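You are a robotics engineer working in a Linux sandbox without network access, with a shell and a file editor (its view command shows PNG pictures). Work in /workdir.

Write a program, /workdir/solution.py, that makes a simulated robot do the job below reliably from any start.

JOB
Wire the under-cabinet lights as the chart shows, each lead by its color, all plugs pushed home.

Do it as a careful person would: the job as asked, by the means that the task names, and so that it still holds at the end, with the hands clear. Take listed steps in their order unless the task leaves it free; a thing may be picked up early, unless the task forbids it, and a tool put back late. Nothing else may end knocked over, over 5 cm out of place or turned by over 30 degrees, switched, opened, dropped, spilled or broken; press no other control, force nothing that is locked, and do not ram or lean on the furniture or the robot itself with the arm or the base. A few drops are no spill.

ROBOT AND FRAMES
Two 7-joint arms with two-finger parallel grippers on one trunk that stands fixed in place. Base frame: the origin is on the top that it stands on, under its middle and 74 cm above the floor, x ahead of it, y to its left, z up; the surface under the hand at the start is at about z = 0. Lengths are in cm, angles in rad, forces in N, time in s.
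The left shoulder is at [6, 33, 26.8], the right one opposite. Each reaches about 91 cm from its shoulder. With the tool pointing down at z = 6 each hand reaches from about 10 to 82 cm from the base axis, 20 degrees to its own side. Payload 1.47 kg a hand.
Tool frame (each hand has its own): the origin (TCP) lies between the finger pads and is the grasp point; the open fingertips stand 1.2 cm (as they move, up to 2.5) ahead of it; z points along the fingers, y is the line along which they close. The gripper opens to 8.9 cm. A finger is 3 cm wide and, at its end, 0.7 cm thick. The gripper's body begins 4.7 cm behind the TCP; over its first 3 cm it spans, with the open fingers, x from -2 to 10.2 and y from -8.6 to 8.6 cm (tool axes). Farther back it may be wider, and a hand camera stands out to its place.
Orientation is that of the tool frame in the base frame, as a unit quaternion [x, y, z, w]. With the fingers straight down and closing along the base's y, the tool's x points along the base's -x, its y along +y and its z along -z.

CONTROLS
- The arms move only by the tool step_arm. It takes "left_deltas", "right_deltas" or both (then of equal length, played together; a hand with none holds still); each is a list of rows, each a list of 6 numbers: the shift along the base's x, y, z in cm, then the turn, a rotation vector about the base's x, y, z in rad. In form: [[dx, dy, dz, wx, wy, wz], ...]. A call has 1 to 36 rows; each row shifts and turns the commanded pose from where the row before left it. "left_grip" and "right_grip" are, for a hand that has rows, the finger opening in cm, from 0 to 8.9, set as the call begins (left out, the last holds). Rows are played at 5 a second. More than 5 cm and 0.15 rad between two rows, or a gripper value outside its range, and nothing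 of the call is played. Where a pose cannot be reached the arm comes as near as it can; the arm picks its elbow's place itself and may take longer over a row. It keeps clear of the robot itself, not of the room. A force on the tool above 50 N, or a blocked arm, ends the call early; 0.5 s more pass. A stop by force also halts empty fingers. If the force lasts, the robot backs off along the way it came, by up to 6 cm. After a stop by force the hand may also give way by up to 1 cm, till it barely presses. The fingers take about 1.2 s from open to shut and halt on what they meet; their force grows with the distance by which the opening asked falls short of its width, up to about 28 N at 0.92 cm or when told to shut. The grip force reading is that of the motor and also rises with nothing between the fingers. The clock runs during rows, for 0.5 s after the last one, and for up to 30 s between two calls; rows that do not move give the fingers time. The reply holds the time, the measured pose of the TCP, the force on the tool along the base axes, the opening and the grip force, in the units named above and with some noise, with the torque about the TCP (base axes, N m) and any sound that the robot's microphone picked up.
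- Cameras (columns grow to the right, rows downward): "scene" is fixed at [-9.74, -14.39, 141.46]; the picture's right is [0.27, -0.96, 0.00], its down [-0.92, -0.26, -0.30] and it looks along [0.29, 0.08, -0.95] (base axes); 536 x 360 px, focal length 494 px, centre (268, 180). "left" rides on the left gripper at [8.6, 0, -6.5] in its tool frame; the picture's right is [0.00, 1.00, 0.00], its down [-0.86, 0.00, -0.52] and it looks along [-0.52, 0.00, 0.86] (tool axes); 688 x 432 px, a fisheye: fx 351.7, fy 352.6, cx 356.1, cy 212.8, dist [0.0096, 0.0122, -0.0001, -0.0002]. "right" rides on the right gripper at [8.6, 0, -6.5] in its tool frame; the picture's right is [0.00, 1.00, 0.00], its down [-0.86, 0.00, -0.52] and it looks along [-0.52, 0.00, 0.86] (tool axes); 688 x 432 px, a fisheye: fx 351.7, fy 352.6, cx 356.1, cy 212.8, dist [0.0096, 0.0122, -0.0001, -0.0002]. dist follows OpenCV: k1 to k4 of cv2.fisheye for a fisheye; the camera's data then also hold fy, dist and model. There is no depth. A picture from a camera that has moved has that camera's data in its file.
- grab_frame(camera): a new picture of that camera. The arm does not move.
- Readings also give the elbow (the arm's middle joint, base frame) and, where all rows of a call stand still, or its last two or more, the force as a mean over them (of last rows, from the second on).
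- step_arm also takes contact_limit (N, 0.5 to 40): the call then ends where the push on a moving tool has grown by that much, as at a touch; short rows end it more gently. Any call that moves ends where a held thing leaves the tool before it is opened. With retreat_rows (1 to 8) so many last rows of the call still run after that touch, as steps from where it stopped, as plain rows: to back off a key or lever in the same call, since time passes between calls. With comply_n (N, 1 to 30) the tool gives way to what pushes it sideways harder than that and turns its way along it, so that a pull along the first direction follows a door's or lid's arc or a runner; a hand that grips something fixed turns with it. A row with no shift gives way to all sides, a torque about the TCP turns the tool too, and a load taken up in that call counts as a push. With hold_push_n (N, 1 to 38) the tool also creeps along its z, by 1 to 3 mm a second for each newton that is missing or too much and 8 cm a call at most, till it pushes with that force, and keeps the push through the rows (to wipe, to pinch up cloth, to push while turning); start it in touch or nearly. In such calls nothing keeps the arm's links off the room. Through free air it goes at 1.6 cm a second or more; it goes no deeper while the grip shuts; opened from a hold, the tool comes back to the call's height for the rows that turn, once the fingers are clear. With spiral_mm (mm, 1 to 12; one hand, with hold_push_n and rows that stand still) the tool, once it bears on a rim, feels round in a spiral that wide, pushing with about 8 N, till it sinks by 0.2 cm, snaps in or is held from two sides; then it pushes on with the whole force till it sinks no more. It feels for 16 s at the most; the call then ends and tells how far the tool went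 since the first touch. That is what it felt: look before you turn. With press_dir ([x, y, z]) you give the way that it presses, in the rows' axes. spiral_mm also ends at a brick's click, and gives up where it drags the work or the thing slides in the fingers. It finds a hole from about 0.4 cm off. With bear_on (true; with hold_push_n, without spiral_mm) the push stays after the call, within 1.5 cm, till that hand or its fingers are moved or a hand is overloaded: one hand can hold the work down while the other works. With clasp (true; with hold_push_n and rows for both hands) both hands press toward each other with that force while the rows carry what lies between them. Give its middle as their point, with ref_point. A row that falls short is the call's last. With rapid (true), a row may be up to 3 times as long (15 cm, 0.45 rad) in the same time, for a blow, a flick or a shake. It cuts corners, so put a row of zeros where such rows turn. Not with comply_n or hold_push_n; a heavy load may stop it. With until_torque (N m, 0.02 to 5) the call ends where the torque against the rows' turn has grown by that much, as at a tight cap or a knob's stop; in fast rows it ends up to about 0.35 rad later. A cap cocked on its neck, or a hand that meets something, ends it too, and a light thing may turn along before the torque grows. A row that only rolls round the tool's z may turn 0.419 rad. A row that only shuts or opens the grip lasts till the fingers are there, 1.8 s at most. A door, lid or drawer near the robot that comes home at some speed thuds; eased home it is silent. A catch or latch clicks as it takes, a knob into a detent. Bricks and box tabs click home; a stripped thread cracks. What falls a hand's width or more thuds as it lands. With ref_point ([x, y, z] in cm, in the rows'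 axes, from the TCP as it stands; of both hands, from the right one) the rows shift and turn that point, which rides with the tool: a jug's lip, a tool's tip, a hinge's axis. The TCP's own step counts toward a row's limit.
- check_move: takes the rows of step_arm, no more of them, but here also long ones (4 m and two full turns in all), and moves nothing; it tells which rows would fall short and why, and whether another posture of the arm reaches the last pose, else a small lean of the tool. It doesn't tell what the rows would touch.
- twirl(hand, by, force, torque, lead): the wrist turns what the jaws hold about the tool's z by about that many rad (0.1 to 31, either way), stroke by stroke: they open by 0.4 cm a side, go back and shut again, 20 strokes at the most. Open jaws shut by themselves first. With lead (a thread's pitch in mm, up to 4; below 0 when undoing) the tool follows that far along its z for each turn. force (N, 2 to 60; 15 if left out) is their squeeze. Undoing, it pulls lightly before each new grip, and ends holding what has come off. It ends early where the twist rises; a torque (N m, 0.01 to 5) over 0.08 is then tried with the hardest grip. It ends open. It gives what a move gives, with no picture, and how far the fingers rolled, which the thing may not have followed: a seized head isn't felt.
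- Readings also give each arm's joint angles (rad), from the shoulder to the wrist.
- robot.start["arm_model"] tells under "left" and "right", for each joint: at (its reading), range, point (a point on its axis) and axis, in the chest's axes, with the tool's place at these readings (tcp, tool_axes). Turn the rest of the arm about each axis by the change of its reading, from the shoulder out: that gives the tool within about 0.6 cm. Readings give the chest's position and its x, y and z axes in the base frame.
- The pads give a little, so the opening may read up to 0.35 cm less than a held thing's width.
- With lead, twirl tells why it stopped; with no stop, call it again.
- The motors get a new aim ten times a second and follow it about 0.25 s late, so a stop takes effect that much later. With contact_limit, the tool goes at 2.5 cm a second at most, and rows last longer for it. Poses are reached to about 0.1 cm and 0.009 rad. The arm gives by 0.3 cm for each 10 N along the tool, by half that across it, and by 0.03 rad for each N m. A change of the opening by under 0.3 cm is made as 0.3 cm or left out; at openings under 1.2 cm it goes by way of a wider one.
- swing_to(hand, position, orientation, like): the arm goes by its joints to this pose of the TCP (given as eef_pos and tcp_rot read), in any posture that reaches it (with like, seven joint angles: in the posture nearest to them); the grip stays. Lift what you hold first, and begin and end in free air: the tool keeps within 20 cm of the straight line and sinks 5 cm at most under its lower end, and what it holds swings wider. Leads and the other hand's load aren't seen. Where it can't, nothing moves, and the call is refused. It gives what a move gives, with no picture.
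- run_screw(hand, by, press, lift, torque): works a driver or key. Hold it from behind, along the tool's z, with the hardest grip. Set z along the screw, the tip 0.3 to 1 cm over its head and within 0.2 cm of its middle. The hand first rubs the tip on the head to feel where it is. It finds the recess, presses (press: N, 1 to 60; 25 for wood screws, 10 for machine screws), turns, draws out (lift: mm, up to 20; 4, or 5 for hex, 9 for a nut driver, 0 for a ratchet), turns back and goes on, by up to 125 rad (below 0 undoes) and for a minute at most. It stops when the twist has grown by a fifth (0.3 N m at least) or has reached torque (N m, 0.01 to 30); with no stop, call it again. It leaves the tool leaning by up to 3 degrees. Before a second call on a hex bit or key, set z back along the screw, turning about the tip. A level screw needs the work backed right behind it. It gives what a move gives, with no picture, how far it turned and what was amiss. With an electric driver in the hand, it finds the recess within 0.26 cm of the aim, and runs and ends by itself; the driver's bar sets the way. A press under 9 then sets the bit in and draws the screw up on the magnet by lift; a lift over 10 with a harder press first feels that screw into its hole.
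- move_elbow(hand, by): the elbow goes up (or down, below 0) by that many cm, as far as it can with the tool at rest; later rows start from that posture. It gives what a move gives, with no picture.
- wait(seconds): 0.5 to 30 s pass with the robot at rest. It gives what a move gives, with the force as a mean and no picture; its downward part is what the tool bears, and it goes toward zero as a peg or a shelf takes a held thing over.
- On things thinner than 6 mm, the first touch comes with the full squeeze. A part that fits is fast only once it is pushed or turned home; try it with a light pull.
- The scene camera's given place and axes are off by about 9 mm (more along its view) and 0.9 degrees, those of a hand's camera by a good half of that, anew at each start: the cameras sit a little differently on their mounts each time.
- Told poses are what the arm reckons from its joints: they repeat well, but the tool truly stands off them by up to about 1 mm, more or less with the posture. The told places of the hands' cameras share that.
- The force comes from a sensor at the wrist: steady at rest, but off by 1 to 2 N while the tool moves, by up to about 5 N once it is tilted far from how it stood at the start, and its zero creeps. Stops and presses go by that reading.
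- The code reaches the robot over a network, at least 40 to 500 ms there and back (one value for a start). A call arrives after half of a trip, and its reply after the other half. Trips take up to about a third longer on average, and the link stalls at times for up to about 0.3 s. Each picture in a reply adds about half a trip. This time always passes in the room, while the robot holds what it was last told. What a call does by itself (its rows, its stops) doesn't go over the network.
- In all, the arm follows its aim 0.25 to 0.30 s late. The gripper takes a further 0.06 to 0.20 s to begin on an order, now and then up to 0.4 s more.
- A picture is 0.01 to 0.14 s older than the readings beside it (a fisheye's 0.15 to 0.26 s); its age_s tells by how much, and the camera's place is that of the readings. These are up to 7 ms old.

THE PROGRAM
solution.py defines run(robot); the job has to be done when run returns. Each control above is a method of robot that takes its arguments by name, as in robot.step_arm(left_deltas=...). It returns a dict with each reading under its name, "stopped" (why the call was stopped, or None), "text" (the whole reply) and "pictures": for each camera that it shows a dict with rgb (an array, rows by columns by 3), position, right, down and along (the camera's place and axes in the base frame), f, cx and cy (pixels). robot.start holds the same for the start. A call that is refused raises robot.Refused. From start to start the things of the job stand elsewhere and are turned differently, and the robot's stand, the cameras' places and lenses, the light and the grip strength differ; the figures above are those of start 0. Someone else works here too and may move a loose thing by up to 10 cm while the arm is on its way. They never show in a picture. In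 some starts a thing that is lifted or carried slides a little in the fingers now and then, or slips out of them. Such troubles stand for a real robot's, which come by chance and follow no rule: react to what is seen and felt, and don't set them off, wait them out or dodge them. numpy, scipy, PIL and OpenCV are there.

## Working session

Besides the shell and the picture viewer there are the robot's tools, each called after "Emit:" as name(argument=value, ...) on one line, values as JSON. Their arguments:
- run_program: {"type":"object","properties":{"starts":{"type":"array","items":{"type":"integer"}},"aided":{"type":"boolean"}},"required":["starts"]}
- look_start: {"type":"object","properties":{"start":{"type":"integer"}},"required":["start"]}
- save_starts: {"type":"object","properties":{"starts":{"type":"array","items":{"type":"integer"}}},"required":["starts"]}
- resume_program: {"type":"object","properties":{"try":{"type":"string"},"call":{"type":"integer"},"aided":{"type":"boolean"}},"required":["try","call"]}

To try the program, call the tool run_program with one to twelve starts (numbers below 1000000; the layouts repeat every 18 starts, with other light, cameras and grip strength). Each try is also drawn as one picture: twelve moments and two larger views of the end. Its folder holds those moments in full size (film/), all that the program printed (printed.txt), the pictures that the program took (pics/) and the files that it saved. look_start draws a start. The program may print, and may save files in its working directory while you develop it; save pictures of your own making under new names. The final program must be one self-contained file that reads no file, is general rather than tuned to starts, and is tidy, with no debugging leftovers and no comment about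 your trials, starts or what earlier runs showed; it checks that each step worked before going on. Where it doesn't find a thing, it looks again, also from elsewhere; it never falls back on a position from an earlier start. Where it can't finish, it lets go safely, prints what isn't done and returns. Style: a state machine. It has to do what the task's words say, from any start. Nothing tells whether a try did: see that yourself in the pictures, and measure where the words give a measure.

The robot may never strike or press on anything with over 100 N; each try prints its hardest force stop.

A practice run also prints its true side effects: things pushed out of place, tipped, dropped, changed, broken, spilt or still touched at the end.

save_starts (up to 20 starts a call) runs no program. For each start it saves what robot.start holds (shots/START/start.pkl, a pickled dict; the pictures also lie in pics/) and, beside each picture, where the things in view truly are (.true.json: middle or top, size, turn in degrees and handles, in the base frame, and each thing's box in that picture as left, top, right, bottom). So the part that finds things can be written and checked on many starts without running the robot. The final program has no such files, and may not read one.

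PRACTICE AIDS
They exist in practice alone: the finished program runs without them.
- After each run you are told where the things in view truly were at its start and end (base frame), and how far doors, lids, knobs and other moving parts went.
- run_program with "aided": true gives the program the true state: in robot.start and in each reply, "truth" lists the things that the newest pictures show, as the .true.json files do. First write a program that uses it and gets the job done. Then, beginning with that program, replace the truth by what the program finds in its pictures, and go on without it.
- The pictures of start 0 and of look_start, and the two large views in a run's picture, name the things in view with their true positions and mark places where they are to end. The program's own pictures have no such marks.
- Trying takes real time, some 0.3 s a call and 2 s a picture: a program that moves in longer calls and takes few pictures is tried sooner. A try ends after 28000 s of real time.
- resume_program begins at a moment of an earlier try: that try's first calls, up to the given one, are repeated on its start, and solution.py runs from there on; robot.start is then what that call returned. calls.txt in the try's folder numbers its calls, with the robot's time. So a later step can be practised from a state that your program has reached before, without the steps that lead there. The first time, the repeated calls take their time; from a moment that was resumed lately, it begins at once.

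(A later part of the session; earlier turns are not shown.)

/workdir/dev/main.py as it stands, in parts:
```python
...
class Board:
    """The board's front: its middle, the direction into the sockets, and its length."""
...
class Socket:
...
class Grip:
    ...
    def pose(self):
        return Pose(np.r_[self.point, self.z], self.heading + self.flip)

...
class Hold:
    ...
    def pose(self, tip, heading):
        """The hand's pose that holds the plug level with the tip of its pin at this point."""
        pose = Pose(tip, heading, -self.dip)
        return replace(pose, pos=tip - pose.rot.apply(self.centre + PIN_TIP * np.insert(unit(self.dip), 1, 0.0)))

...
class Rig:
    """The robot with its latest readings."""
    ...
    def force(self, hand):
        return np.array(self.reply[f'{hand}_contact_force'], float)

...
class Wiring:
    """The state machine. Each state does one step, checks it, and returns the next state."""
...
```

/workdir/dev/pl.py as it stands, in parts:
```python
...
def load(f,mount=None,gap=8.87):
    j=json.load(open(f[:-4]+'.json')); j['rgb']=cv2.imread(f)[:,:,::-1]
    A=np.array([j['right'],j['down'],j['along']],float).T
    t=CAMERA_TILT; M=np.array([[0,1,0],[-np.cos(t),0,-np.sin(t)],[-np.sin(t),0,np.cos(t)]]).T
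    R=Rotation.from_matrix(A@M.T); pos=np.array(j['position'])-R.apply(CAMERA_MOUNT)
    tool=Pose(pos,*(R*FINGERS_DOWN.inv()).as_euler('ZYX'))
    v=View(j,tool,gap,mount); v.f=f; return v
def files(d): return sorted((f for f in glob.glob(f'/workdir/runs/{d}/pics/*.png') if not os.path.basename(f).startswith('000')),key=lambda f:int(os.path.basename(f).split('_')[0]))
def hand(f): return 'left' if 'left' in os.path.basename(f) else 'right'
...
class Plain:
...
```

View /tmp/m.png

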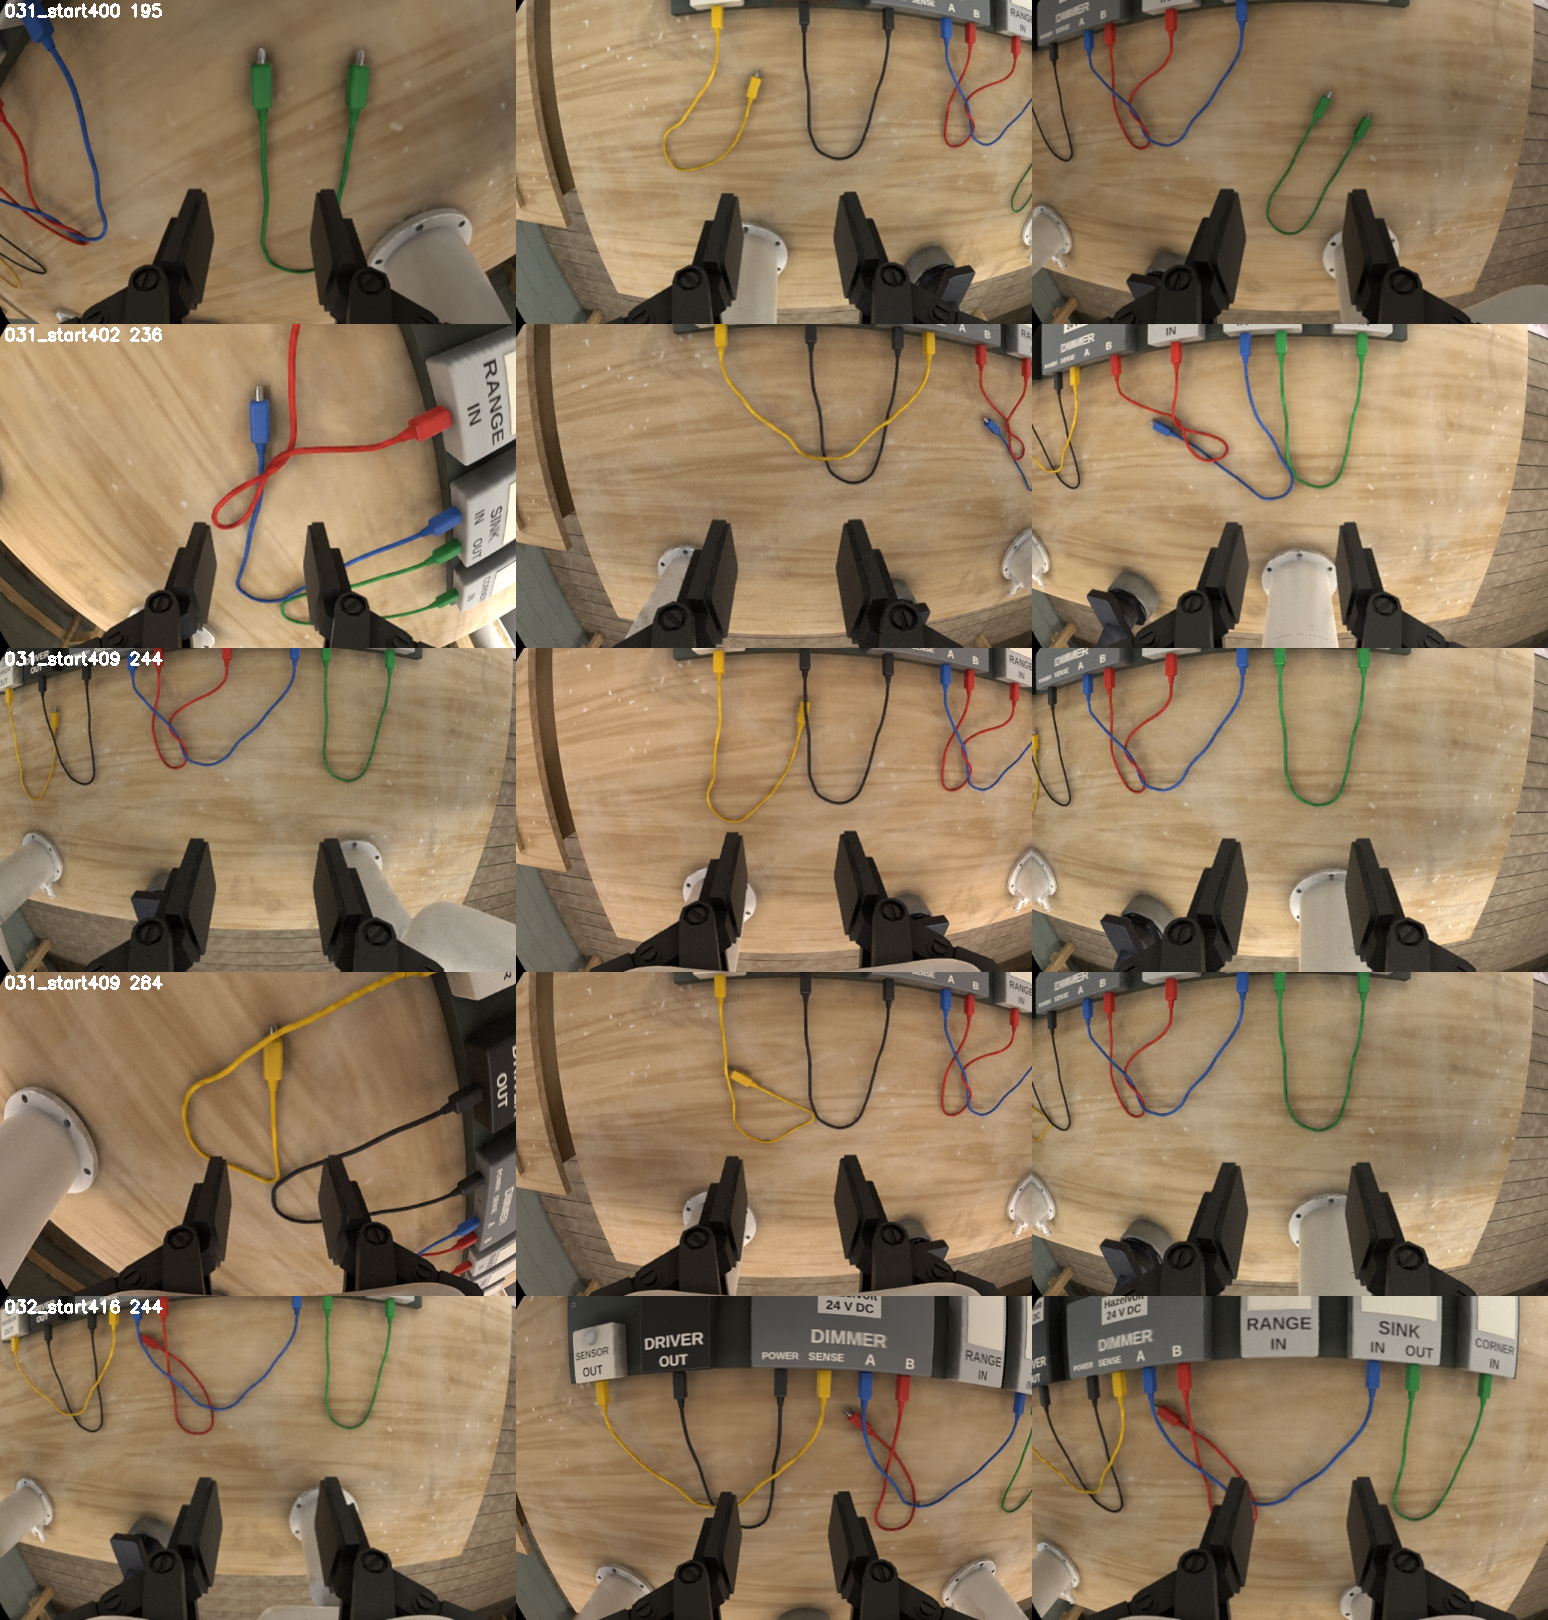

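Emit:
run_program(starts=[7001,15838,23457,48112,90210,131071,262147,333334,514229,675002,828283,999983])

```text
start 7001: the program ran to its end; ended at 862 s after 375 calls; force stops 0; side effects: none; picture: runs/033_start7001/film.png
truly, at the start (base frame, cm): yellow lead middle [26.1, 33.5, 0.3]; yellow plug middle [37.6, 36.3, 0.6], turned -91.0 degrees; yellow plug middle [37.5, 30.3, 0.6], turned -91.0 degrees; black lead middle [25.6, 13.0, 0.3]; black plug middle [36.8, 16.6, 0.6], turned -87.0 degrees; black plug middle [37.1, 10.6, 0.6], turned -87.0 degrees; red lead middle [25.3, 0.5, 0.5]; red plug middle [35.3, 6.7, 0.6], turned -73.0 degrees; red plug middle [37.0, 1.3, 0.7], turned -73.0 degrees; blue lead middle [25.9, -1.9, 0.4]; blue plug middle [37.1, -5.0, 0.6], turned -117.0 degrees; blue plug middle [34.4, -10.3, 0.6], turned -122.0 degrees; green lead middle [26.9, -35.9, 0.3]; green plug middle [37.6, -31.1, 0.6], turned -81.0 degrees; green plug middle [38.6, -37.0, 0.6], turned -81.0 degrees; wiring chart middle [70.9, 2.0, 13.3], turned -90.0 degrees
truly, at the end (base frame, cm): yellow lead middle [31.5, 22.3, 2.0]; yellow plug middle [41.1, 34.5, 3.2], turned -90.0 degrees; yellow plug middle [41.1, 10.1, 3.2], turned -90.0 degrees; black lead middle [30.0, 19.5, 1.5]; black plug middle [41.1, 24.5, 3.2], turned -90.0 degrees; black plug middle [41.1, 14.3, 3.2], turned -90.0 degrees; red lead middle [29.9, -3.4, 1.5]; red plug middle [41.1, 1.7, 3.2], turned -90.0 degrees; red plug middle [41.1, -8.0, 3.2], turned -90.0 degrees; blue lead middle [33.5, -6.5, 2.8]; blue plug middle [41.1, 5.9, 3.3], turned 90.0 degrees; blue plug middle [41.1, -16.9, 3.1], turned -90.0 degrees; green lead middle [29.9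, -25.6, 1.6]; green plug middle [41.1, -21.1, 3.2], turned -90.0 degrees; green plug middle [41.1, -30.5, 3.2], turned -90.0 degrees; bumper holder middle [17.0, 87.2, 0.8], turned 0.0 degrees
All 10 plugs are home.

start 15838: the program ran to its end; ended at 803 s after 364 calls; force stops 0; side effects: none; picture: runs/033_start15838/film.png
truly, at the start (base frame, cm): yellow lead middle [12.0, 14.3, 0.3]; yellow plug middle [22.8, 19.1, 0.6], turned -81.0 degrees; yellow plug middle [23.8, 13.2, 0.7], turned -81.0 degrees; black lead middle [26.2, 13.3, 0.3]; black plug middle [37.2, 17.4, 0.6], turned -84.0 degrees; black plug middle [37.8, 11.5, 0.6], turned -84.0 degrees; red lead middle [23.7, -0.7, 0.3]; red plug middle [35.4, -2.5, 0.6], turned -113.0 degrees; red plug middle [33.0, -8.0, 0.6], turned -113.0 degrees; blue lead middle [23.1, -18.0, 0.3]; blue plug middle [34.3, -21.8, 0.6], turned -123.0 degrees; blue plug middle [31.0, -26.8, 0.6], turned -123.0 degrees; green lead middle [17.3, -42.7, 0.3]; green plug middle [26.6, -35.5, 0.6], turned -67.0 degrees; green plug middle [28.9, -41.0, 0.6], turned -67.0 degrees; wiring chart middle [71.8, -6.7, 13.3], turned -90.0 degrees
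truly, at the end (base frame, cm): yellow lead middle [31.5, 12.3, 2.0]; yellow plug middle [41.1, 24.5, 3.2], turned -90.0 degrees; yellow plug middle [41.1, 0.1, 3.2], turned -90.0 degrees; black lead middle [30.0, 9.9, 1.5]; black plug middle [41.1, 14.5, 3.2], turned -90.0 degrees; black plug middle [41.1, 4.3, 3.2], turned -90.0 degrees; red lead middle [29.9, -13.3, 1.5]; red plug middle [41.1, -8.3, 3.2], turned -90.0 degrees; red plug middle [41.1, -18.0, 3.2], turned -90.0 degrees; blue lead middle [31.2, -15.5, 1.9]; blue plug middle [41.1, -4.1, 3.2], turned -90.0 degrees; blue plug middle [41.1, -26.9, 3.2], turned -90.0 degrees; green lead middle [29.9, -35.9, 1.6]; green plug middle [41.1, -31.1, 3.2], turned -90.0 degrees; green plug middle [41.1, -40.5, 3.2], turned -91.0 degrees; bumper holder middle [17.0, 77.2, 0.8], turned 0.0 degrees
All 10 plugs are home.

start 23457: the program ran to its end; ended at 803 s after 351 calls; force stops 0; side effects: none; picture: runs/033_start23457/film.png
truly, at the start (base frame, cm): yellow lead middle [24.3, 28.2, 0.3]; yellow plug middle [34.1, 34.9, 0.6], turned -70.0 degrees; yellow plug middle [36.1, 29.2, 0.6], turned -70.0 degrees; black lead middle [15.6, 9.7, 0.3]; black plug middle [26.5, 15.6, 0.6], turned -70.0 degrees; black plug middle [26.6, 10.0, 0.6], turned -70.0 degrees; red lead middle [20.5, 2.6, 0.4]; red plug middle [32.5, 2.9, 0.6], turned -97.0 degrees; red plug middle [30.7, -2.7, 0.6], turned -105.0 degrees; blue lead middle [24.5, -8.0, 0.3]; blue plug middle [36.2, -8.5, 0.6], turned -108.0 degrees; blue plug middle [34.4, -14.3, 0.6], turned -108.0 degrees; green lead middle [25.9, -25.4, 0.3]; green plug middle [36.9, -21.4, 0.6], turned -85.0 degrees; green plug middle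 [37.5, -27.4, 0.6], turned -85.0 degrees; wiring chart middle [70.9, 2.0, 13.3], turned -90.0 degrees
truly, at the end (base frame, cm): yellow lead middle [31.5, 22.3, 1.7]; yellow plug middle [41.1, 34.5, 3.2], turned -90.0 degrees; yellow plug middle [41.1, 10.1, 3.3], turned -91.0 degrees; black lead middle [31.1, 15.7, 1.5]; black plug middle [41.1, 24.5, 3.2], turned -90.0 degrees; black plug middle [41.1, 14.3, 3.2], turned -91.0 degrees; red lead middle [32.1, 1.9, 1.7]; red plug middle [41.1, 1.7, 3.2], turned -90.0 degrees; red plug middle [41.1, -8.0, 3.2], turned -91.0 degrees; blue lead middle [31.2, -5.5, 1.7]; blue plug middle [41.1, 5.9, 3.2], turned -90.0 degrees; blue plug middle [41.1, -16.9, 3.2], turned -90.0 degrees; green lead middle [29.9, -25.6, 1.6]; green plug middle [41.1, -21.1, 3.2], turned -90.0 degrees; green plug middle [41.1, -30.5, 3.2], turned -90.0 degrees; bumper holder middle [17.0, 87.2, 0.8], turned 0.0 degrees
All 10 plugs are home.

start 48112: the program ran to its end; ended at 1015 s after 447 calls; force stops 0; side effects: none; picture: runs/033_start48112/film.png
truly, at the start (base frame, cm): yellow lead middle [12.0, 14.3, 0.3]; yellow plug middle [22.8, 19.1, 0.6], turned -81.0 degrees; yellow plug middle [23.8, 13.2, 0.7], turned -81.0 degrees; black lead middle [26.2, 13.3, 0.3]; black plug middle [37.2, 17.4, 0.6], turned -84.0 degrees; black plug middle [37.8, 11.5, 0.6], turned -84.0 degrees; red lead middle [23.7, -0.7, 0.3]; red plug middle [35.4, -2.5, 0.6], turned -113.0 degrees; red plug middle [33.0, -8.0, 0.6], turned -113.0 degrees; blue lead middle [23.1, -18.0, 0.3]; blue plug middle [34.3, -21.8, 0.6], turned -123.0 degrees; blue plug middle [31.0, -26.8, 0.6], turned -123.0 degrees; green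 lead middle [17.3, -42.7, 0.3]; green plug middle [26.6, -35.5, 0.6], turned -67.0 degrees; green plug middle [28.9, -41.0, 0.6], turned -67.0 degrees; wiring chart middle [71.8, -6.7, 13.3], turned -90.0 degrees
truly, at the end (base frame, cm): yellow lead middle [31.5, 12.3, 1.9]; yellow plug middle [41.1, 24.5, 3.2], turned -90.0 degrees; yellow plug middle [41.1, 0.1, 3.2], turned -90.0 degrees; black lead middle [30.0, 9.8, 1.5]; black plug middle [41.1, 14.5, 3.2], turned -90.0 degrees; black plug middle [41.1, 4.3, 3.2], turned -90.0 degrees; red lead middle [29.9, -13.4, 1.5]; red plug middle [41.1, -8.3, 3.2], turned -89.0 degrees; red plug middle [41.1, -18.0, 3.2], turned -89.0 degrees; blue lead middle [31.2, -15.5, 2.0]; blue plug middle [41.1, -4.1, 3.2], turned -89.0 degrees; blue plug middle [41.1, -26.9, 3.2], turned -90.0 degrees; green lead middle [30.9, -34.2, 2.3]; green plug middle [41.1, -31.1, 3.3], turned -90.0 degrees; green plug middle [41.1, -40.5, 3.2], turned -91.0 degrees; bumper holder middle [17.0, 77.2, 0.8], turned 0.0 degrees
All 10 plugs are home.

start 90210: the program ran to its end; ended at 939 s after 375 calls; force stops 0; side effects: none; picture: runs/033_start90210/film.png
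truly, at the start (base frame, cm): yellow lead middle [23.8, 35.8, 0.3]; yellow plug middle [35.0, 32.4, 0.6], turned -122.0 degrees; yellow plug middle [31.9, 27.3, 0.6], turned -122.0 degrees; black lead middle [20.2, 7.3, 0.6]; black plug middle [28.4, 15.9, 0.6], turned -57.0 degrees; black plug middle [31.4, 10.6, 0.7], turned -59.0 degrees; red lead middle [26.3, 5.9, 0.4]; red plug middle [37.8, 3.6, 0.6], turned -115.0 degrees; red plug middle [35.3, -1.8, 0.6], turned -116.0 degrees; blue lead middle [18.7, -6.7, 0.3]; blue plug middle [30.5, -6.0, 0.6], turned -101.0 degrees; blue plug middle [29.3, -11.9, 0.6], turned -101.0 degrees; green lead middle [25.7, -25.0, 0.3]; green plug middle [37.2, -22.7, 0.6], turned -94.0 degrees; green plug middle [36.9, -28.7, 0.6], turned -94.0 degrees; wiring chart middle [70.9, 2.0, 13.3], turned -90.0 degrees
truly, at the end (base frame, cm): yellow lead middle [31.5, 22.3, 1.8]; yellow plug middle [41.1, 34.5, 3.2], turned -90.0 degrees; yellow plug middle [41.1, 10.1, 3.2], turned -90.0 degrees; black lead middle [30.2, 18.0, 1.4]; black plug middle [41.1, 24.5, 3.2], turned -90.0 degrees; black plug middle [41.1, 14.3, 3.2], turned -90.0 degrees; red lead middle [29.9, -3.6, 1.5]; red plug middle [41.1, 1.7, 3.2], turned -90.0 degrees; red plug middle [41.1, -8.0, 3.2], turned -90.0 degrees; blue lead middle [31.2, -5.4, 1.8]; blue plug middle [41.1, 5.9, 3.2], turned -90.0 degrees; blue plug middle [41.1, -16.9, 3.2], turned -90.0 degrees; green lead middle [29.9, -25.7, 1.6]; green plug middle [41.1, -21.1, 3.2], turned -90.0 degrees; green plug middle [41.1, -30.5, 3.2], turned -90.0 degrees; bumper holder middle [17.0, 87.2, 0.8], turned 0.0 degrees
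All 10 plugs are home.

start 131071: the program ran to its end; ended at 931 s after 376 calls; force stops 0; side effects: none; picture: runs/033_start131071/film.png
truly, at the start (base frame, cm): yellow lead middle [22.6, 18.2, 0.3]; yellow plug middle [32.2, 24.9, 0.6], turned -70.0 degrees; yellow plug middle [34.3, 19.3, 0.6], turned -70.0 degrees; black lead middle [25.9, 6.6, 0.3]; black plug middle [36.8, 11.1, 0.6], turned -83.0 degrees; black plug middle [37.6, 5.1, 0.6], turned -83.0 degrees; red lead middle [23.6, -8.5, 0.4]; red plug middle [32.3, -0.1, 0.6], turned -60.0 degrees; red plug middle [34.5, -5.0, 0.6], turned -59.0 degrees; blue lead middle [24.4, -18.5, 0.5]; blue plug middle [36.0, -18.9, 0.6], turned -105.0 degrees; blue plug middle [34.6, -24.7, 0.6], turned -106.0 degrees; green lead middle [23.7, -37.4, 0.3]; green plug middle [34.2, -32.0, 0.6], turned -78.0 degrees; green plug middle [35.5, -37.9, 0.6], turned -78.0 degrees; wiring chart middle [70.9, -3.0, 13.3], turned -90.0 degrees
truly, at the end (base frame, cm): yellow lead middle [31.5, 17.3, 2.0]; yellow plug middle [41.1, 29.5, 3.2], turned -90.0 degrees; yellow plug middle [41.1, 5.1, 3.3], turned -90.0 degrees; black lead middle [30.0, 14.5, 1.5]; black plug middle [41.1, 19.5, 3.2], turned -90.0 degrees; black plug middle [41.1, 9.3, 3.2], turned -90.0 degrees; red lead middle [31.7, -5.5, 1.8]; red plug middle [41.1, -3.3, 3.2], turned -90.0 degrees; red plug middle [41.1, -13.0, 3.2], turned -90.0 degrees; blue lead middle [31.3, -10.5, 2.1]; blue plug middle [41.1, 0.9, 3.2], turned -89.0 degrees; blue plug middle [41.1, -21.9, 3.2], turned -90.0 degrees; green lead middle [29.9, -30.6, 1.6]; green plug middle [41.1, -26.1, 3.2], turned -90.0 degrees; green plug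 middle [41.1, -35.5, 3.2], turned -91.0 degrees; bumper holder middle [17.0, 82.2, 0.8], turned 0.0 degrees
All 10 plugs are home.

start 262147: the program ran to its end; ended at 870 s after 366 calls; force stops 0; side effects: none; picture: runs/033_start262147/film.png
truly, at the start (base frame, cm): yellow lead middle [22.6, 18.2, 0.3]; yellow plug middle [32.2, 24.9, 0.6], turned -70.0 degrees; yellow plug middle [34.3, 19.3, 0.6], turned -70.0 degrees; black lead middle [25.9, 6.6, 0.3]; black plug middle [36.8, 11.1, 0.6], turned -83.0 degrees; black plug middle [37.6, 5.1, 0.6], turned -83.0 degrees; red lead middle [23.6, -8.5, 0.4]; red plug middle [32.3, -0.1, 0.6], turned -60.0 degrees; red plug middle [34.5, -5.0, 0.6], turned -59.0 degrees; blue lead middle [24.4, -18.5, 0.5]; blue plug middle [36.0, -18.9, 0.6], turned -105.0 degrees; blue plug middle [34.6, -24.7, 0.6], turned -106.0 degrees; green lead middle [23.7, -37.4, 0.3]; green plug middle [34.2, -32.0, 0.6], turned -78.0 degrees; green plug middle [35.5, -37.9, 0.6], turned -78.0 degrees; wiring chart middle [70.9, -3.0, 13.3], turned -90.0 degrees
truly, at the end (base frame, cm): yellow lead middle [31.5, 17.3, 2.0]; yellow plug middle [41.1, 29.5, 3.2], turned -90.0 degrees; yellow plug middle [41.1, 5.1, 3.2], turned -90.0 degrees; black lead middle [30.0, 14.0, 1.5]; black plug middle [41.1, 19.5, 3.3], turned -90.0 degrees; black plug middle [41.1, 9.3, 3.2], turned -89.0 degrees; red lead middle [31.7, -5.5, 1.7]; red plug middle [41.1, -3.3, 3.2], turned -90.0 degrees; red plug middle [41.1, -13.0, 3.2], turned -90.0 degrees; blue lead middle [31.3, -10.5, 2.1]; blue plug middle [41.1, 0.9, 3.2], turned -89.0 degrees; blue plug middle [41.1, -21.9, 3.2], turned -90.0 degrees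; green lead middle [29.9, -30.6, 1.6]; green plug middle [41.1, -26.1, 3.2], turned -90.0 degrees; green plug middle [41.1, -35.5, 3.2], turned -90.0 degrees; bumper holder middle [17.0, 82.2, 0.8], turned 0.0 degrees
All 10 plugs are home.

start 333334: the program ran to its end; ended at 811 s after 367 calls; force stops 0; side effects: none; picture: runs/033_start333334/film.png
truly, at the start (base frame, cm): yellow lead middle [13.2, 16.4, 0.3]; yellow plug middle [24.8, 18.8, 0.6], turned -93.0 degrees; yellow plug middle [24.5, 12.8, 0.6], turned -93.0 degrees; black lead middle [13.4, 7.1, 0.4]; black plug middle [25.0, 9.6, 0.6], turned -92.0 degrees; black plug middle [24.6, 3.6, 0.7], turned -93.0 degrees; red lead middle [21.5, -0.8, 0.3]; red plug middle [32.3, -5.6, 0.6], turned -129.0 degrees; red plug middle [28.6, -10.3, 0.6], turned -129.0 degrees; blue lead middle [21.4, -20.9, 0.3]; blue plug middle [32.5, -18.5, 0.6], turned -95.0 degrees; blue plug middle [33.1, -24.5, 0.6], turned -94.0 degrees; green lead middle [13.6, -20.9, 0.4]; green plug middle [25.4, -19.1, 0.6], turned -96.0 degrees; green plug middle [24.5, -25.0, 0.6], turned -92.0 degrees; wiring chart middle [65.9, -3.0, 13.3], turned -90.0 degrees
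truly, at the end (base frame, cm): yellow lead middle [26.6, 17.3, 1.5]; yellow plug middle [36.1, 29.5, 3.2], turned -90.0 degrees; yellow plug middle [36.1, 5.1, 3.2], turned -90.0 degrees; black lead middle [25.0, 14.6, 1.6]; black plug middle [36.1, 19.5, 3.2], turned -91.0 degrees; black plug middle [36.1, 9.3, 3.2], turned -90.0 degrees; red lead middle [24.9, -8.3, 1.5]; red plug middle [36.1, -3.3, 3.2], turned -90.0 degrees; red plug middle [36.1, -13.0, 3.2], turned -90.0 degrees; blue lead middle [26.2, -10.5, 1.9]; blue plug middle [36.1, 0.9, 3.2], turned -90.0 degrees; blue plug middle [36.1, -21.9, 3.2], turned -90.0 degrees; green lead middle [24.9, -31.0, 1.7]; green plug middle [36.1, -26.1, 3.3], turned -90.0 degrees; green plug middle [36.1, -35.5, 3.2], turned -90.0 degrees; bumper holder middle [12.0, 82.2, 0.8], turned 0.0 degrees
All 10 plugs are home.

start 514229: the program ran to its end; ended at 795 s after 351 calls; force stops 0; side effects: none; picture: runs/033_start514229/film.png
truly, at the start (base frame, cm): yellow lead middle [23.4, 47.4, 0.3]; yellow plug middle [35.2, 47.4, 0.6], turned -105.0 degrees; yellow plug middle [33.6, 41.6, 0.6], turned -105.0 degrees; black lead middle [15.1, 19.5, 0.3]; black plug middle [26.3, 22.9, 0.6], turned -88.0 degrees; black plug middle [26.5, 16.9, 0.6], turned -88.0 degrees; red lead middle [23.8, 3.4, 0.4]; red plug middle [31.3, 12.3, 0.6], turned -55.0 degrees; red plug middle [35.0, 7.5, 0.6], turned -54.0 degrees; blue lead middle [22.9, 1.0, 0.5]; blue plug middle [35.1, 3.3, 0.7], turned -91.0 degrees; blue plug middle [33.4, -2.8, 0.6], turned -91.0 degrees; green lead middle [16.1, -12.1, 0.3]; green plug middle [27.8, -10.4, 0.6], turned -97.0 degrees; green plug middle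 [27.1, -16.4, 0.6], turned -97.0 degrees; wiring chart middle [70.9, 12.0, 13.3], turned -90.0 degrees
truly, at the end (base frame, cm): yellow lead middle [31.5, 32.2, 2.0]; yellow plug middle [41.1, 44.5, 3.2], turned -89.0 degrees; yellow plug middle [41.1, 20.1, 3.2], turned -90.0 degrees; black lead middle [30.0, 29.4, 1.5]; black plug middle [41.1, 34.5, 3.2], turned -90.0 degrees; black plug middle [41.1, 24.3, 3.2], turned -91.0 degrees; red lead middle [29.9, 7.2, 1.6]; red plug middle [41.1, 11.7, 3.2], turned -90.0 degrees; red plug middle [41.1, 2.0, 3.3], turned -90.0 degrees; blue lead middle [31.2, 4.5, 1.7]; blue plug middle [41.1, 15.9, 3.2], turned -90.0 degrees; blue plug middle [41.1, -6.9, 3.2], turned -90.0 degrees; green lead middle [29.9, -15.6, 1.6]; green plug middle [41.1, -11.1, 3.2], turned -90.0 degrees; green plug middle [41.1, -20.5, 3.2], turned -90.0 degrees
All 10 plugs are home.

start 675002: the program ran to its end; ended at 860 s after 377 calls; force stops 0; side effects: none; picture: runs/033_start675002/film.png
truly, at the start (base frame, cm): yellow lead middle [18.3, 20.0, 0.4]; yellow plug middle [30.0, 20.4, 0.6], turned -102.0 degrees; yellow plug middle [28.8, 14.6, 0.6], turned -102.0 degrees; black lead middle [26.1, 16.0, 0.3]; black plug middle [37.8, 16.6, 0.6], turned -102.0 degrees; black plug middle [36.6, 10.8, 0.6], turned -102.0 degrees; red lead middle [20.8, -5.4, 0.3]; red plug middle [31.0, 0.5, 0.6], turned -74.0 degrees; red plug middle [32.6, -5.3, 0.6], turned -74.0 degrees; blue lead middle [26.0, -23.5, 0.3]; blue plug middle [36.7, -18.5, 0.6], turned -80.0 degrees; blue plug middle [37.7, -24.4, 0.6], turned -80.0 degrees; green lead middle [23.8, -41.9, 0.3]; green plug middle [35.2,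 -38.9, 0.6], turned -90.0 degrees; green plug middle [35.1, -44.9, 0.6], turned -90.0 degrees; wiring chart middle [71.6, -10.4, 13.3], turned -89.0 degrees
truly, at the end (base frame, cm): yellow lead middle [31.5, 12.3, 1.9]; yellow plug middle [41.1, 24.5, 3.2], turned -90.0 degrees; yellow plug middle [41.1, 0.1, 3.2], turned -89.0 degrees; black lead middle [30.0, 9.2, 1.4]; black plug middle [41.1, 14.5, 3.2], turned -90.0 degrees; black plug middle [41.1, 4.3, 3.2], turned -89.0 degrees; red lead middle [30.0, -13.0, 1.5]; red plug middle [41.1, -8.3, 3.2], turned -90.0 degrees; red plug middle [41.1, -18.0, 3.3], turned -90.0 degrees; blue lead middle [31.2, -15.7, 1.9]; blue plug middle [41.1, -4.1, 3.2], turned -90.0 degrees; blue plug middle [41.1, -26.9, 3.2], turned -90.0 degrees; green lead middle [29.9, -35.6, 1.6]; green plug middle [41.1, -31.1, 3.2], turned -90.0 degrees; green plug middle [41.1, -40.5, 3.2], turned -91.0 degrees; bumper holder middle [17.0, 77.2, 0.8], turned 0.0 degrees
All 10 plugs are home.

start 828283: the program ran to its end; ended at 852 s after 378 calls; force stops 0; side effects: none; picture: runs/033_start828283/film.png
truly, at the start (base frame, cm): yellow lead middle [22.6, 18.2, 0.3]; yellow plug middle [32.2, 24.9, 0.6], turned -70.0 degrees; yellow plug middle [34.3, 19.3, 0.6], turned -70.0 degrees; black lead middle [25.9, 6.6, 0.3]; black plug middle [36.8, 11.1, 0.6], turned -83.0 degrees; black plug middle [37.6, 5.1, 0.6], turned -83.0 degrees; red lead middle [23.6, -8.5, 0.4]; red plug middle [32.3, -0.1, 0.6], turned -60.0 degrees; red plug middle [34.5, -5.0, 0.6], turned -59.0 degrees; blue lead middle [24.4, -18.5, 0.5]; blue plug middle [36.0, -18.9, 0.6], turned -105.0 degrees; blue plug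 middle [34.6, -24.7, 0.6], turned -106.0 degrees; green lead middle [23.7, -37.4, 0.3]; green plug middle [34.2, -32.0, 0.6], turned -78.0 degrees; green plug middle [35.5, -37.9, 0.6], turned -78.0 degrees; wiring chart middle [70.9, -3.0, 13.3], turned -90.0 degrees
truly, at the end (base frame, cm): yellow lead middle [31.9, 16.3, 2.2]; yellow plug middle [41.1, 29.5, 3.2], turned -90.0 degrees; yellow plug middle [41.1, 5.1, 3.3], turned -90.0 degrees; black lead middle [30.0, 14.6, 1.5]; black plug middle [41.1, 19.5, 3.2], turned -91.0 degrees; black plug middle [41.1, 9.3, 3.2], turned -90.0 degrees; red lead middle [31.7, -5.4, 1.7]; red plug middle [41.1, -3.3, 3.2], turned -90.0 degrees; red plug middle [41.1, -13.0, 3.2], turned -90.0 degrees; blue lead middle [31.3, -10.5, 2.1]; blue plug middle [41.1, 0.9, 3.2], turned -90.0 degrees; blue plug middle [41.1, -21.9, 3.2], turned -90.0 degrees; green lead middle [29.9, -30.6, 1.6]; green plug middle [41.1, -26.1, 3.2], turned -90.0 degrees; green plug middle [41.1, -35.5, 3.2], turned -90.0 degrees; bumper holder middle [17.0, 82.2, 0.8], turned 0.0 degrees
All 10 plugs are home.

start 999983: the program ran to its end; ended at 787 s after 351 calls; force stops 0; side effects: none; picture: runs/033_start999983/film.png
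truly, at the start (base frame, cm): yellow lead middle [23.7, 31.9, 0.3]; yellow plug middle [35.3, 29.7, 0.6], turned -115.0 degrees; yellow plug middle [32.7, 24.3, 0.6], turned -115.0 degrees; black lead middle [24.4, 17.9, 0.3]; black plug middle [36.1, 18.7, 0.6], turned -101.0 degrees; black plug middle [35.0, 12.8, 0.6], turned -101.0 degrees; red lead middle [22.0, -2.9, 0.3]; red plug middle [29.4, 6.3, 0.6], turned -53.0 degrees; red plug middle [32.9, 1.5, 0.6], turned -53.0 degrees; blue lead middle [20.2, -13.4, 0.3]; blue plug middle [33.4, -13.3, 0.6], turned -96.0 degrees; blue plug middle [29.1, -16.8, 0.6], turned -84.0 degrees; green lead middle [22.5, -23.2, 0.3]; green plug middle [33.2, -26.8, 0.6], turned -123.0 degrees; green plug middle [30.8, -32.2, 0.6], turned -127.0 degrees; wiring chart middle [70.9, 2.0, 13.3], turned -90.0 degrees
truly, at the end (base frame, cm): yellow lead middle [31.5, 22.2, 2.0]; yellow plug middle [41.1, 34.5, 3.2], turned -89.0 degrees; yellow plug middle [41.1, 10.1, 3.2], turned -90.0 degrees; black lead middle [30.0, 19.0, 1.5]; black plug middle [41.1, 24.5, 3.2], turned -90.0 degrees; black plug middle [41.1, 14.3, 3.2], turned -90.0 degrees; red lead middle [29.9, -3.2, 1.5]; red plug middle [41.1, 1.7, 3.2], turned -89.0 degrees; red plug middle [41.1, -8.0, 3.2], turned -90.0 degrees; blue lead middle [31.2, -5.5, 1.9]; blue plug middle [41.1, 5.9, 3.2], turned -90.0 degrees; blue plug middle [41.1, -16.9, 3.2], turned -90.0 degrees; green lead middle [29.9, -25.6, 1.6]; green plug middle [41.1, -21.1, 3.2], turned -90.0 degrees; green plug middle [41.1, -30.5, 3.3], turned -90.0 degrees; bumper holder middle [17.0, 87.2, 0.8], turned 0.0 degrees
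All 10 plugs are home.
```

```bash
cd /workdir; cmp solution.py dev/main.py && cmp solution.py runs/033_start48112/solution.py && cmp solution.py runs/031_start400/solution.py && echo same
cat > dev/ends2.py <<'EOF'
import sys; sys.path.insert(0,'/workdir/dev')
from pl import *
import re
for d in sorted(d for d in os.listdir('/workdir/runs') if d[:3]=='033'):
    seq=''.join({'step_arm':'s','grab_frame':'G','swing_to':'W'}[l.split()[3]] for l in open(f'/workdir/runs/{d}/calls.txt') if l[0].isdigit())
    print(d[9:],' '.join('.'.join(str(len(x)) for x in p.split('G')) for p in re.split('GG',seq[53:])))
d='033_start48112'
L=[l.split() for l in open(f'/workdir/runs/{d}/calls.txt') if l[0].isdigit()]
g=[int(l[0]) for l in L if l[3]=='grab_frame']; F=files(d)
print(list(enumerate(g))[25:])
EOF
python dev/ends2.py
```

```text
same
131071 1 1.6.8 1.7.9 1.6.8 1.6.8 1.6.8 1.7.9 1.6.8 1.7.8 1.7.8 1.1 1 1 14 1.7.9 92 1
15838 1 1.6.8 1.6.8 1.6.8 1.7.8 1.6.8 1.7.8 1.6.9 1.6.9 1.13 1.6.9 1.7.8 92 1
23457 1 1.6.9 1.6.8 1.6.9 1.7.8 1.6.8 1.6.8 1.7.9 1.6.9 1.6.9 1.6.9 94 1
262147 1 1.6.8 1.6.9 1.7.8 1.6.9 1.6.9 1.6.9 1.6.8 1.7.8 1.6.9 1.14 1.6.8 92 1
333334 1 1.6.8 1.7.8 1.7.8 1.6.8 1.7.9 1.7.8 1.6.9 1.7.8 1.13 1.6.8 1.6.8 94 1
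48112 1 1.6.8 1.6.8 1.7.8 1.7.8 1.6.8 1.6.9 1.6.9 1.6.8 1.7 1.7.9 1.7 1.1 1 1 15 1.7 1.7 1 1 1 15 1.6.9 93 1
514229 1 1.7.9 1.6.9 1.6.9 1.7.9 1.6.8 1.7.8 1.6.9 1.6.8 1.6.9 1.6.8 93 1
675002 1 1.6.8 1.6.9 1.6.8 1.6.9 1.6.9 1.6.8 1.6.9 1.6.9 1.6.8 1 1 1 1 15 1.6.8 94 1
7001 1 1.6.8 1.6.8 1.6.9 1.6.8 1.6.8 1.6.8 1.6.8 1.6.8 1.6.8 1 1 1 1 16 1.8.9 92 1
828283 1 1.7.9 1.6.8 1.6.8 1.7.9 1.7.9 1.7.8 1.6.8 1.6.8 1.6.9 1.1 1 1 15 1.6.8 93 1
90210 1 1.6.8 1.6.8 1.7.8 1.7.8 1.6.8 1.6.8 1.6.8 1.6.9 1.7.9 1 1 1 1 14 1.6.8 93 1
999983 1 1.7.9 1.7.8 1.7.8 1.6.9 1.7.9 1.6.8 1.7.8 1.7.8 1.6.9 1.6.9 91 1
[(25, 55), (26, 56), (27, 58), (28, 65), (29, 74), (30, 75), (31, 77), (32, 84), (33, 93), (34, 94), (35, 96), (36, 104), (37, 113), (38, 114), (39, 116), (40, 124), (41, 133), (42, 134), (43, 136), (44, 143), (45, 152), (46, 153), (47, 155), (48, 162), (49, 172), (50, 173), (51, 175), (52, 182), (53, 192), (54, 193), (55, 195), (56, 202), (57, 211), (58, 212), (59, 214), (60, 222), (61, 223), (62, 225), (63, 233), (64, 243), (65, 244), (66, 246), (67, 254), (68, 255), (69, 257), (70, 259), (71, 260), (72, 262), (73, 263), (74, 265), (75, 266), (76, 282), (77, 283), (78, 285), (79, 293), (80, 294), (81, 296), (82, 304), (83, 305), (84, 307), (85, 308), (86, 310), (87, 311), (88, 313), (89, 314), (90, 330), (91, 331), (92, 333), (93, 340), (94, 350), (95, 351), (96, 445), (97, 446)]
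```

```bash
cd /workdir && cat > dev/v48.py <<'EOF'
import sys; sys.path.insert(0,'/workdir/dev')
from pl import *
d='033_start48112'
L=[l.split() for l in open(f'/workdir/runs/{d}/calls.txt') if l[0].isdigit()]
g=[int(l[0]) for l in L if l[3]=='grab_frame']; F=files(d)
T={int(l[0]):float(l[1]) for l in L}
for a,b in ((214,222),(246,254),(285,293),(296,304),(225,233)):
    print(a,[round(T[i]-T[i-1],1) for i in range(a+1,b)])
ims=[]
for k in (58,59,61,62,66,69,77,78,81,91,92,97):
    im=cv2.resize(cv2.imread(F[k]),(516,324)); cv2.putText(im,f'{g[k]} {hand(F[k])}',(4,18),0,.6,(255,255,255),2); ims.append(im)
    v=load(F[k]); print(g[k],hand(F[k]),np.round(v.tool.pos,1),round(v.tool.heading,2))
cv2.imwrite('/tmp/m.png',np.vstack([np.hstack(ims[k:k+3]) for k in range(0,12,3)]))
EOF
python dev/v48.py
```

```text
214 [2.9, 2.1, 2.2, 2.1, 2.1, 1.8, 3.7]
246 [2.4, 1.9, 2.1, 2.1, 2.0, 1.8, 3.9]
285 [2.5, 1.9, 2.1, 2.0, 2.1, 1.6, 3.8]
296 [2.6, 0.9, 2.0, 2.1, 2.1, 1.7, 4.7]
225 [2.6, 3.6, 1.3, 3.0, 2.3, 3.2, 7.0]
212 right [ 32.3 -25.6  22.9] 0.0
214 right [ 26.6 -34.3  12.1] 0.91
223 right [ 27.4 -33.5  25.7] 0.0
225 left [22.8 15.5 10.2] 1.34
246 right [ 26.2 -34.7  11.7] 0.96
257 right [ 26.  -35.3  11.8] 0.98
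283 right [ 32.4 -25.6  22.9] -0.0
285 right [ 25.1 -24.3  11.3] 1.16
296 right [ 25.3 -24.1  10.2] 1.17
331 right [ 32.2 -25.5  23. ] -0.01
333 right [ 24.9 -26.5  11.1] 1.05
446 right [ 35.3 -20.6  20.2] -0.0
```

View /tmp/m.png

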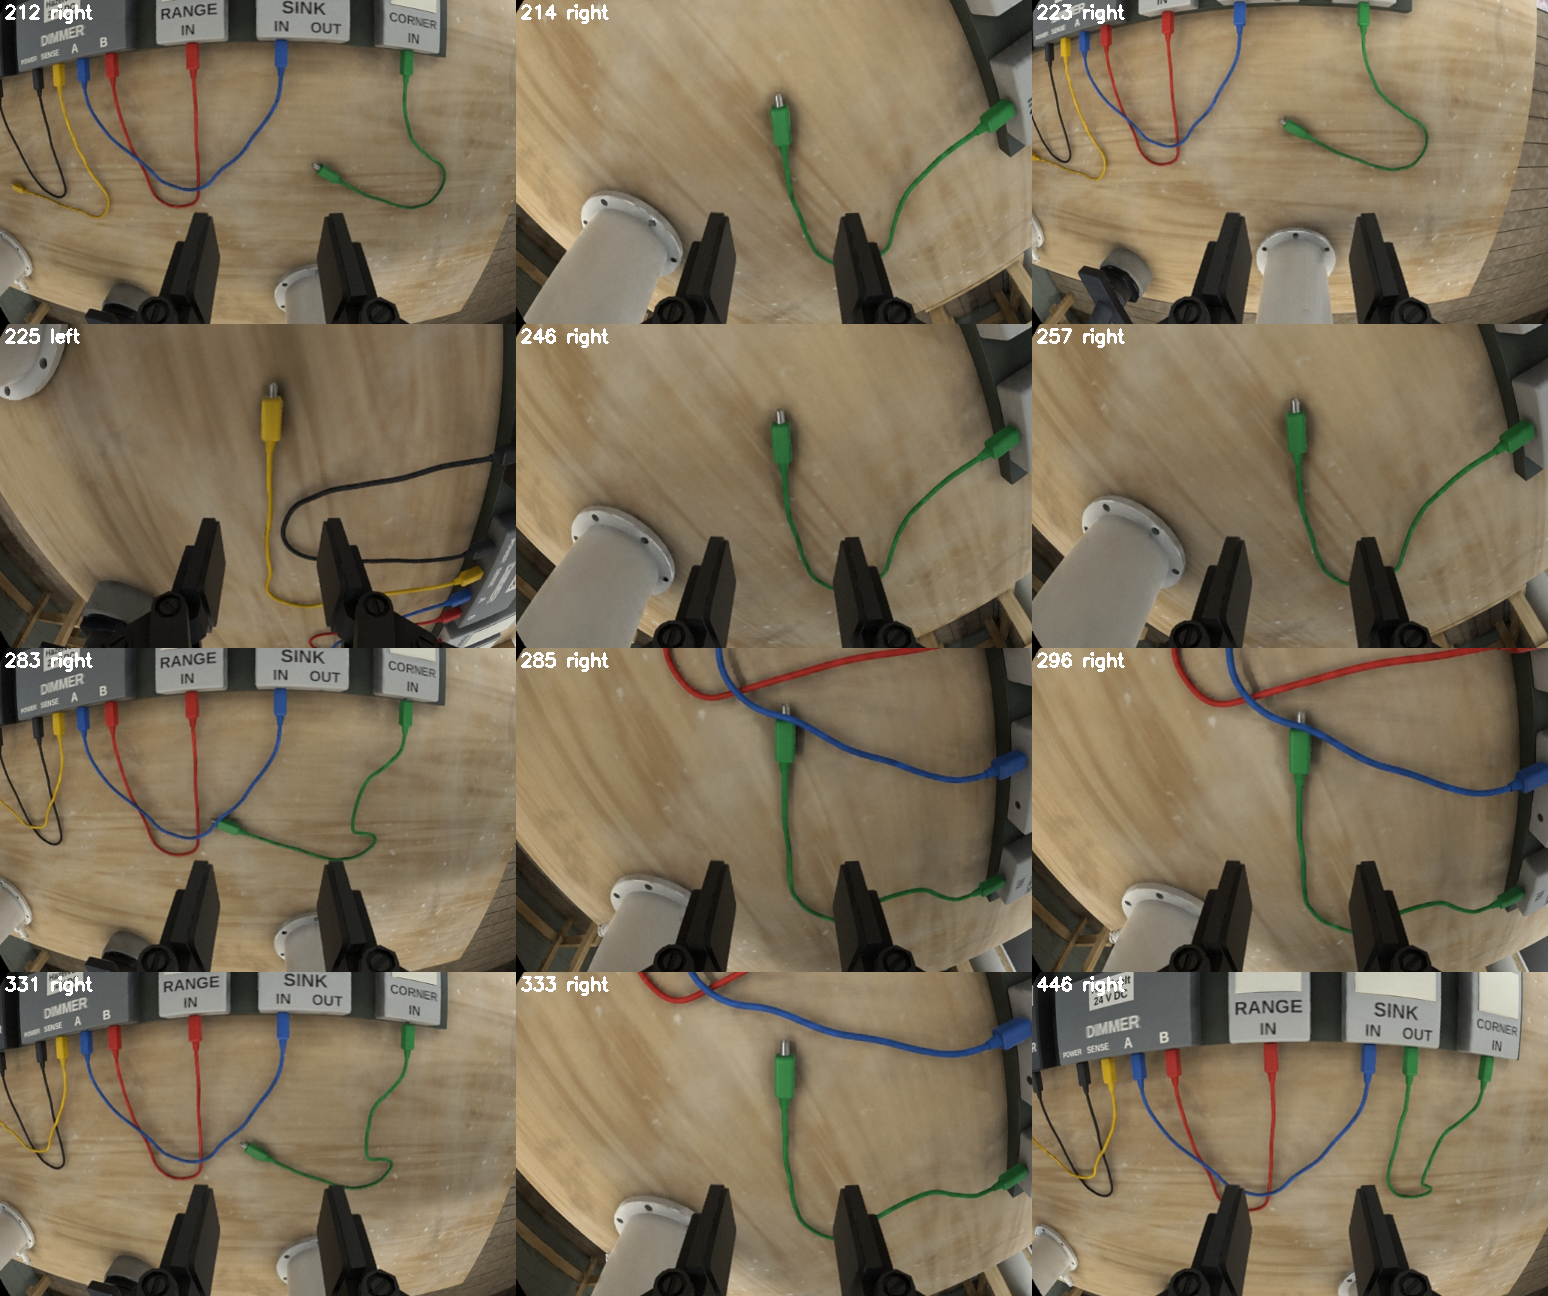

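```bash
cd /workdir && cat > dev/mkres2.py <<'EOF'
"mkres2.py run open-socket-indices [extra.py]: resume build for a run without a log"
import sys; sys.path.insert(0,'/workdir/dev')
from pl import *
p=Plain(sys.argv[1]); w=p.w; opened=[int(x) for x in sys.argv[2].split(',')]
A=lambda a:f'np.array({np.asarray(a).tolist()})'
src=f'''
def _ready(w):
    w.rig.mounts={{'left':{A(p.mounts['left'])},'right':{A(p.mounts['right'])}}}
    w.board=Board({A(w.board.middle)},{w.board.heading},{w.board.length})
    w.sockets=[{','.join(f"Socket({A(s.pos)},{s.heading},{s.colour!r},{i not in opened},{i not in opened})" for i,s in enumerate(w.sockets))}]
    return w.survey
Wiring.get_ready=_ready
'''
open('solution.py','w').write(open('dev/main.py').read()+open('dev/appendix.py').read()+src+(open(sys.argv[3]).read() if len(sys.argv)>3 else ''))
EOF
cat > /tmp/extra.py <<'EOF'
_feel=Rig.feel
def _f(self,hand,goal,stride=1.0):
    a=self.pose(hand); f0=self.force(hand); ok=_feel(self,hand,goal,stride)
    if not ok:
        b=self.pose(hand); r=self.reply
        print('FEEL',hand,'from',a.pos,round(a.heading,2),'to',goal.pos,round(goal.heading,2),'at',b.pos,np.array([b.heading,b.pitch,b.roll]),'f0',f0,'f',self.force(hand),'stopped',r['stopped'],'joints',r.get(f'{hand}_joint angles'),'elbow',r.get(f'{hand}_elbow'))
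        print('   ',[l for l in r['text'].split('\n') if not l.startswith(('left_','right_','chest','time'))][:3])
    return ok
Rig.feel=_f
MAX_ROUNDS=4
EOF
python dev/mkres2.py 033_start48112 3,8 /tmp/extra.py; python -c "import solution"; sed -n 205,216p runs/033_start48112/calls.txt
```

```text
205 473.7 s step_arm
206 475.8 s step_arm
207 477.9 s step_arm
208 479.9 s step_arm
209 482.1 s step_arm
210 485.4 s step_arm
211 485.5 s grab_frame
212 485.7 s grab_frame
213 490.5 s step_arm
214 490.7 s grab_frame
215 493.6 s step_arm
216 495.7 s step_arm
```

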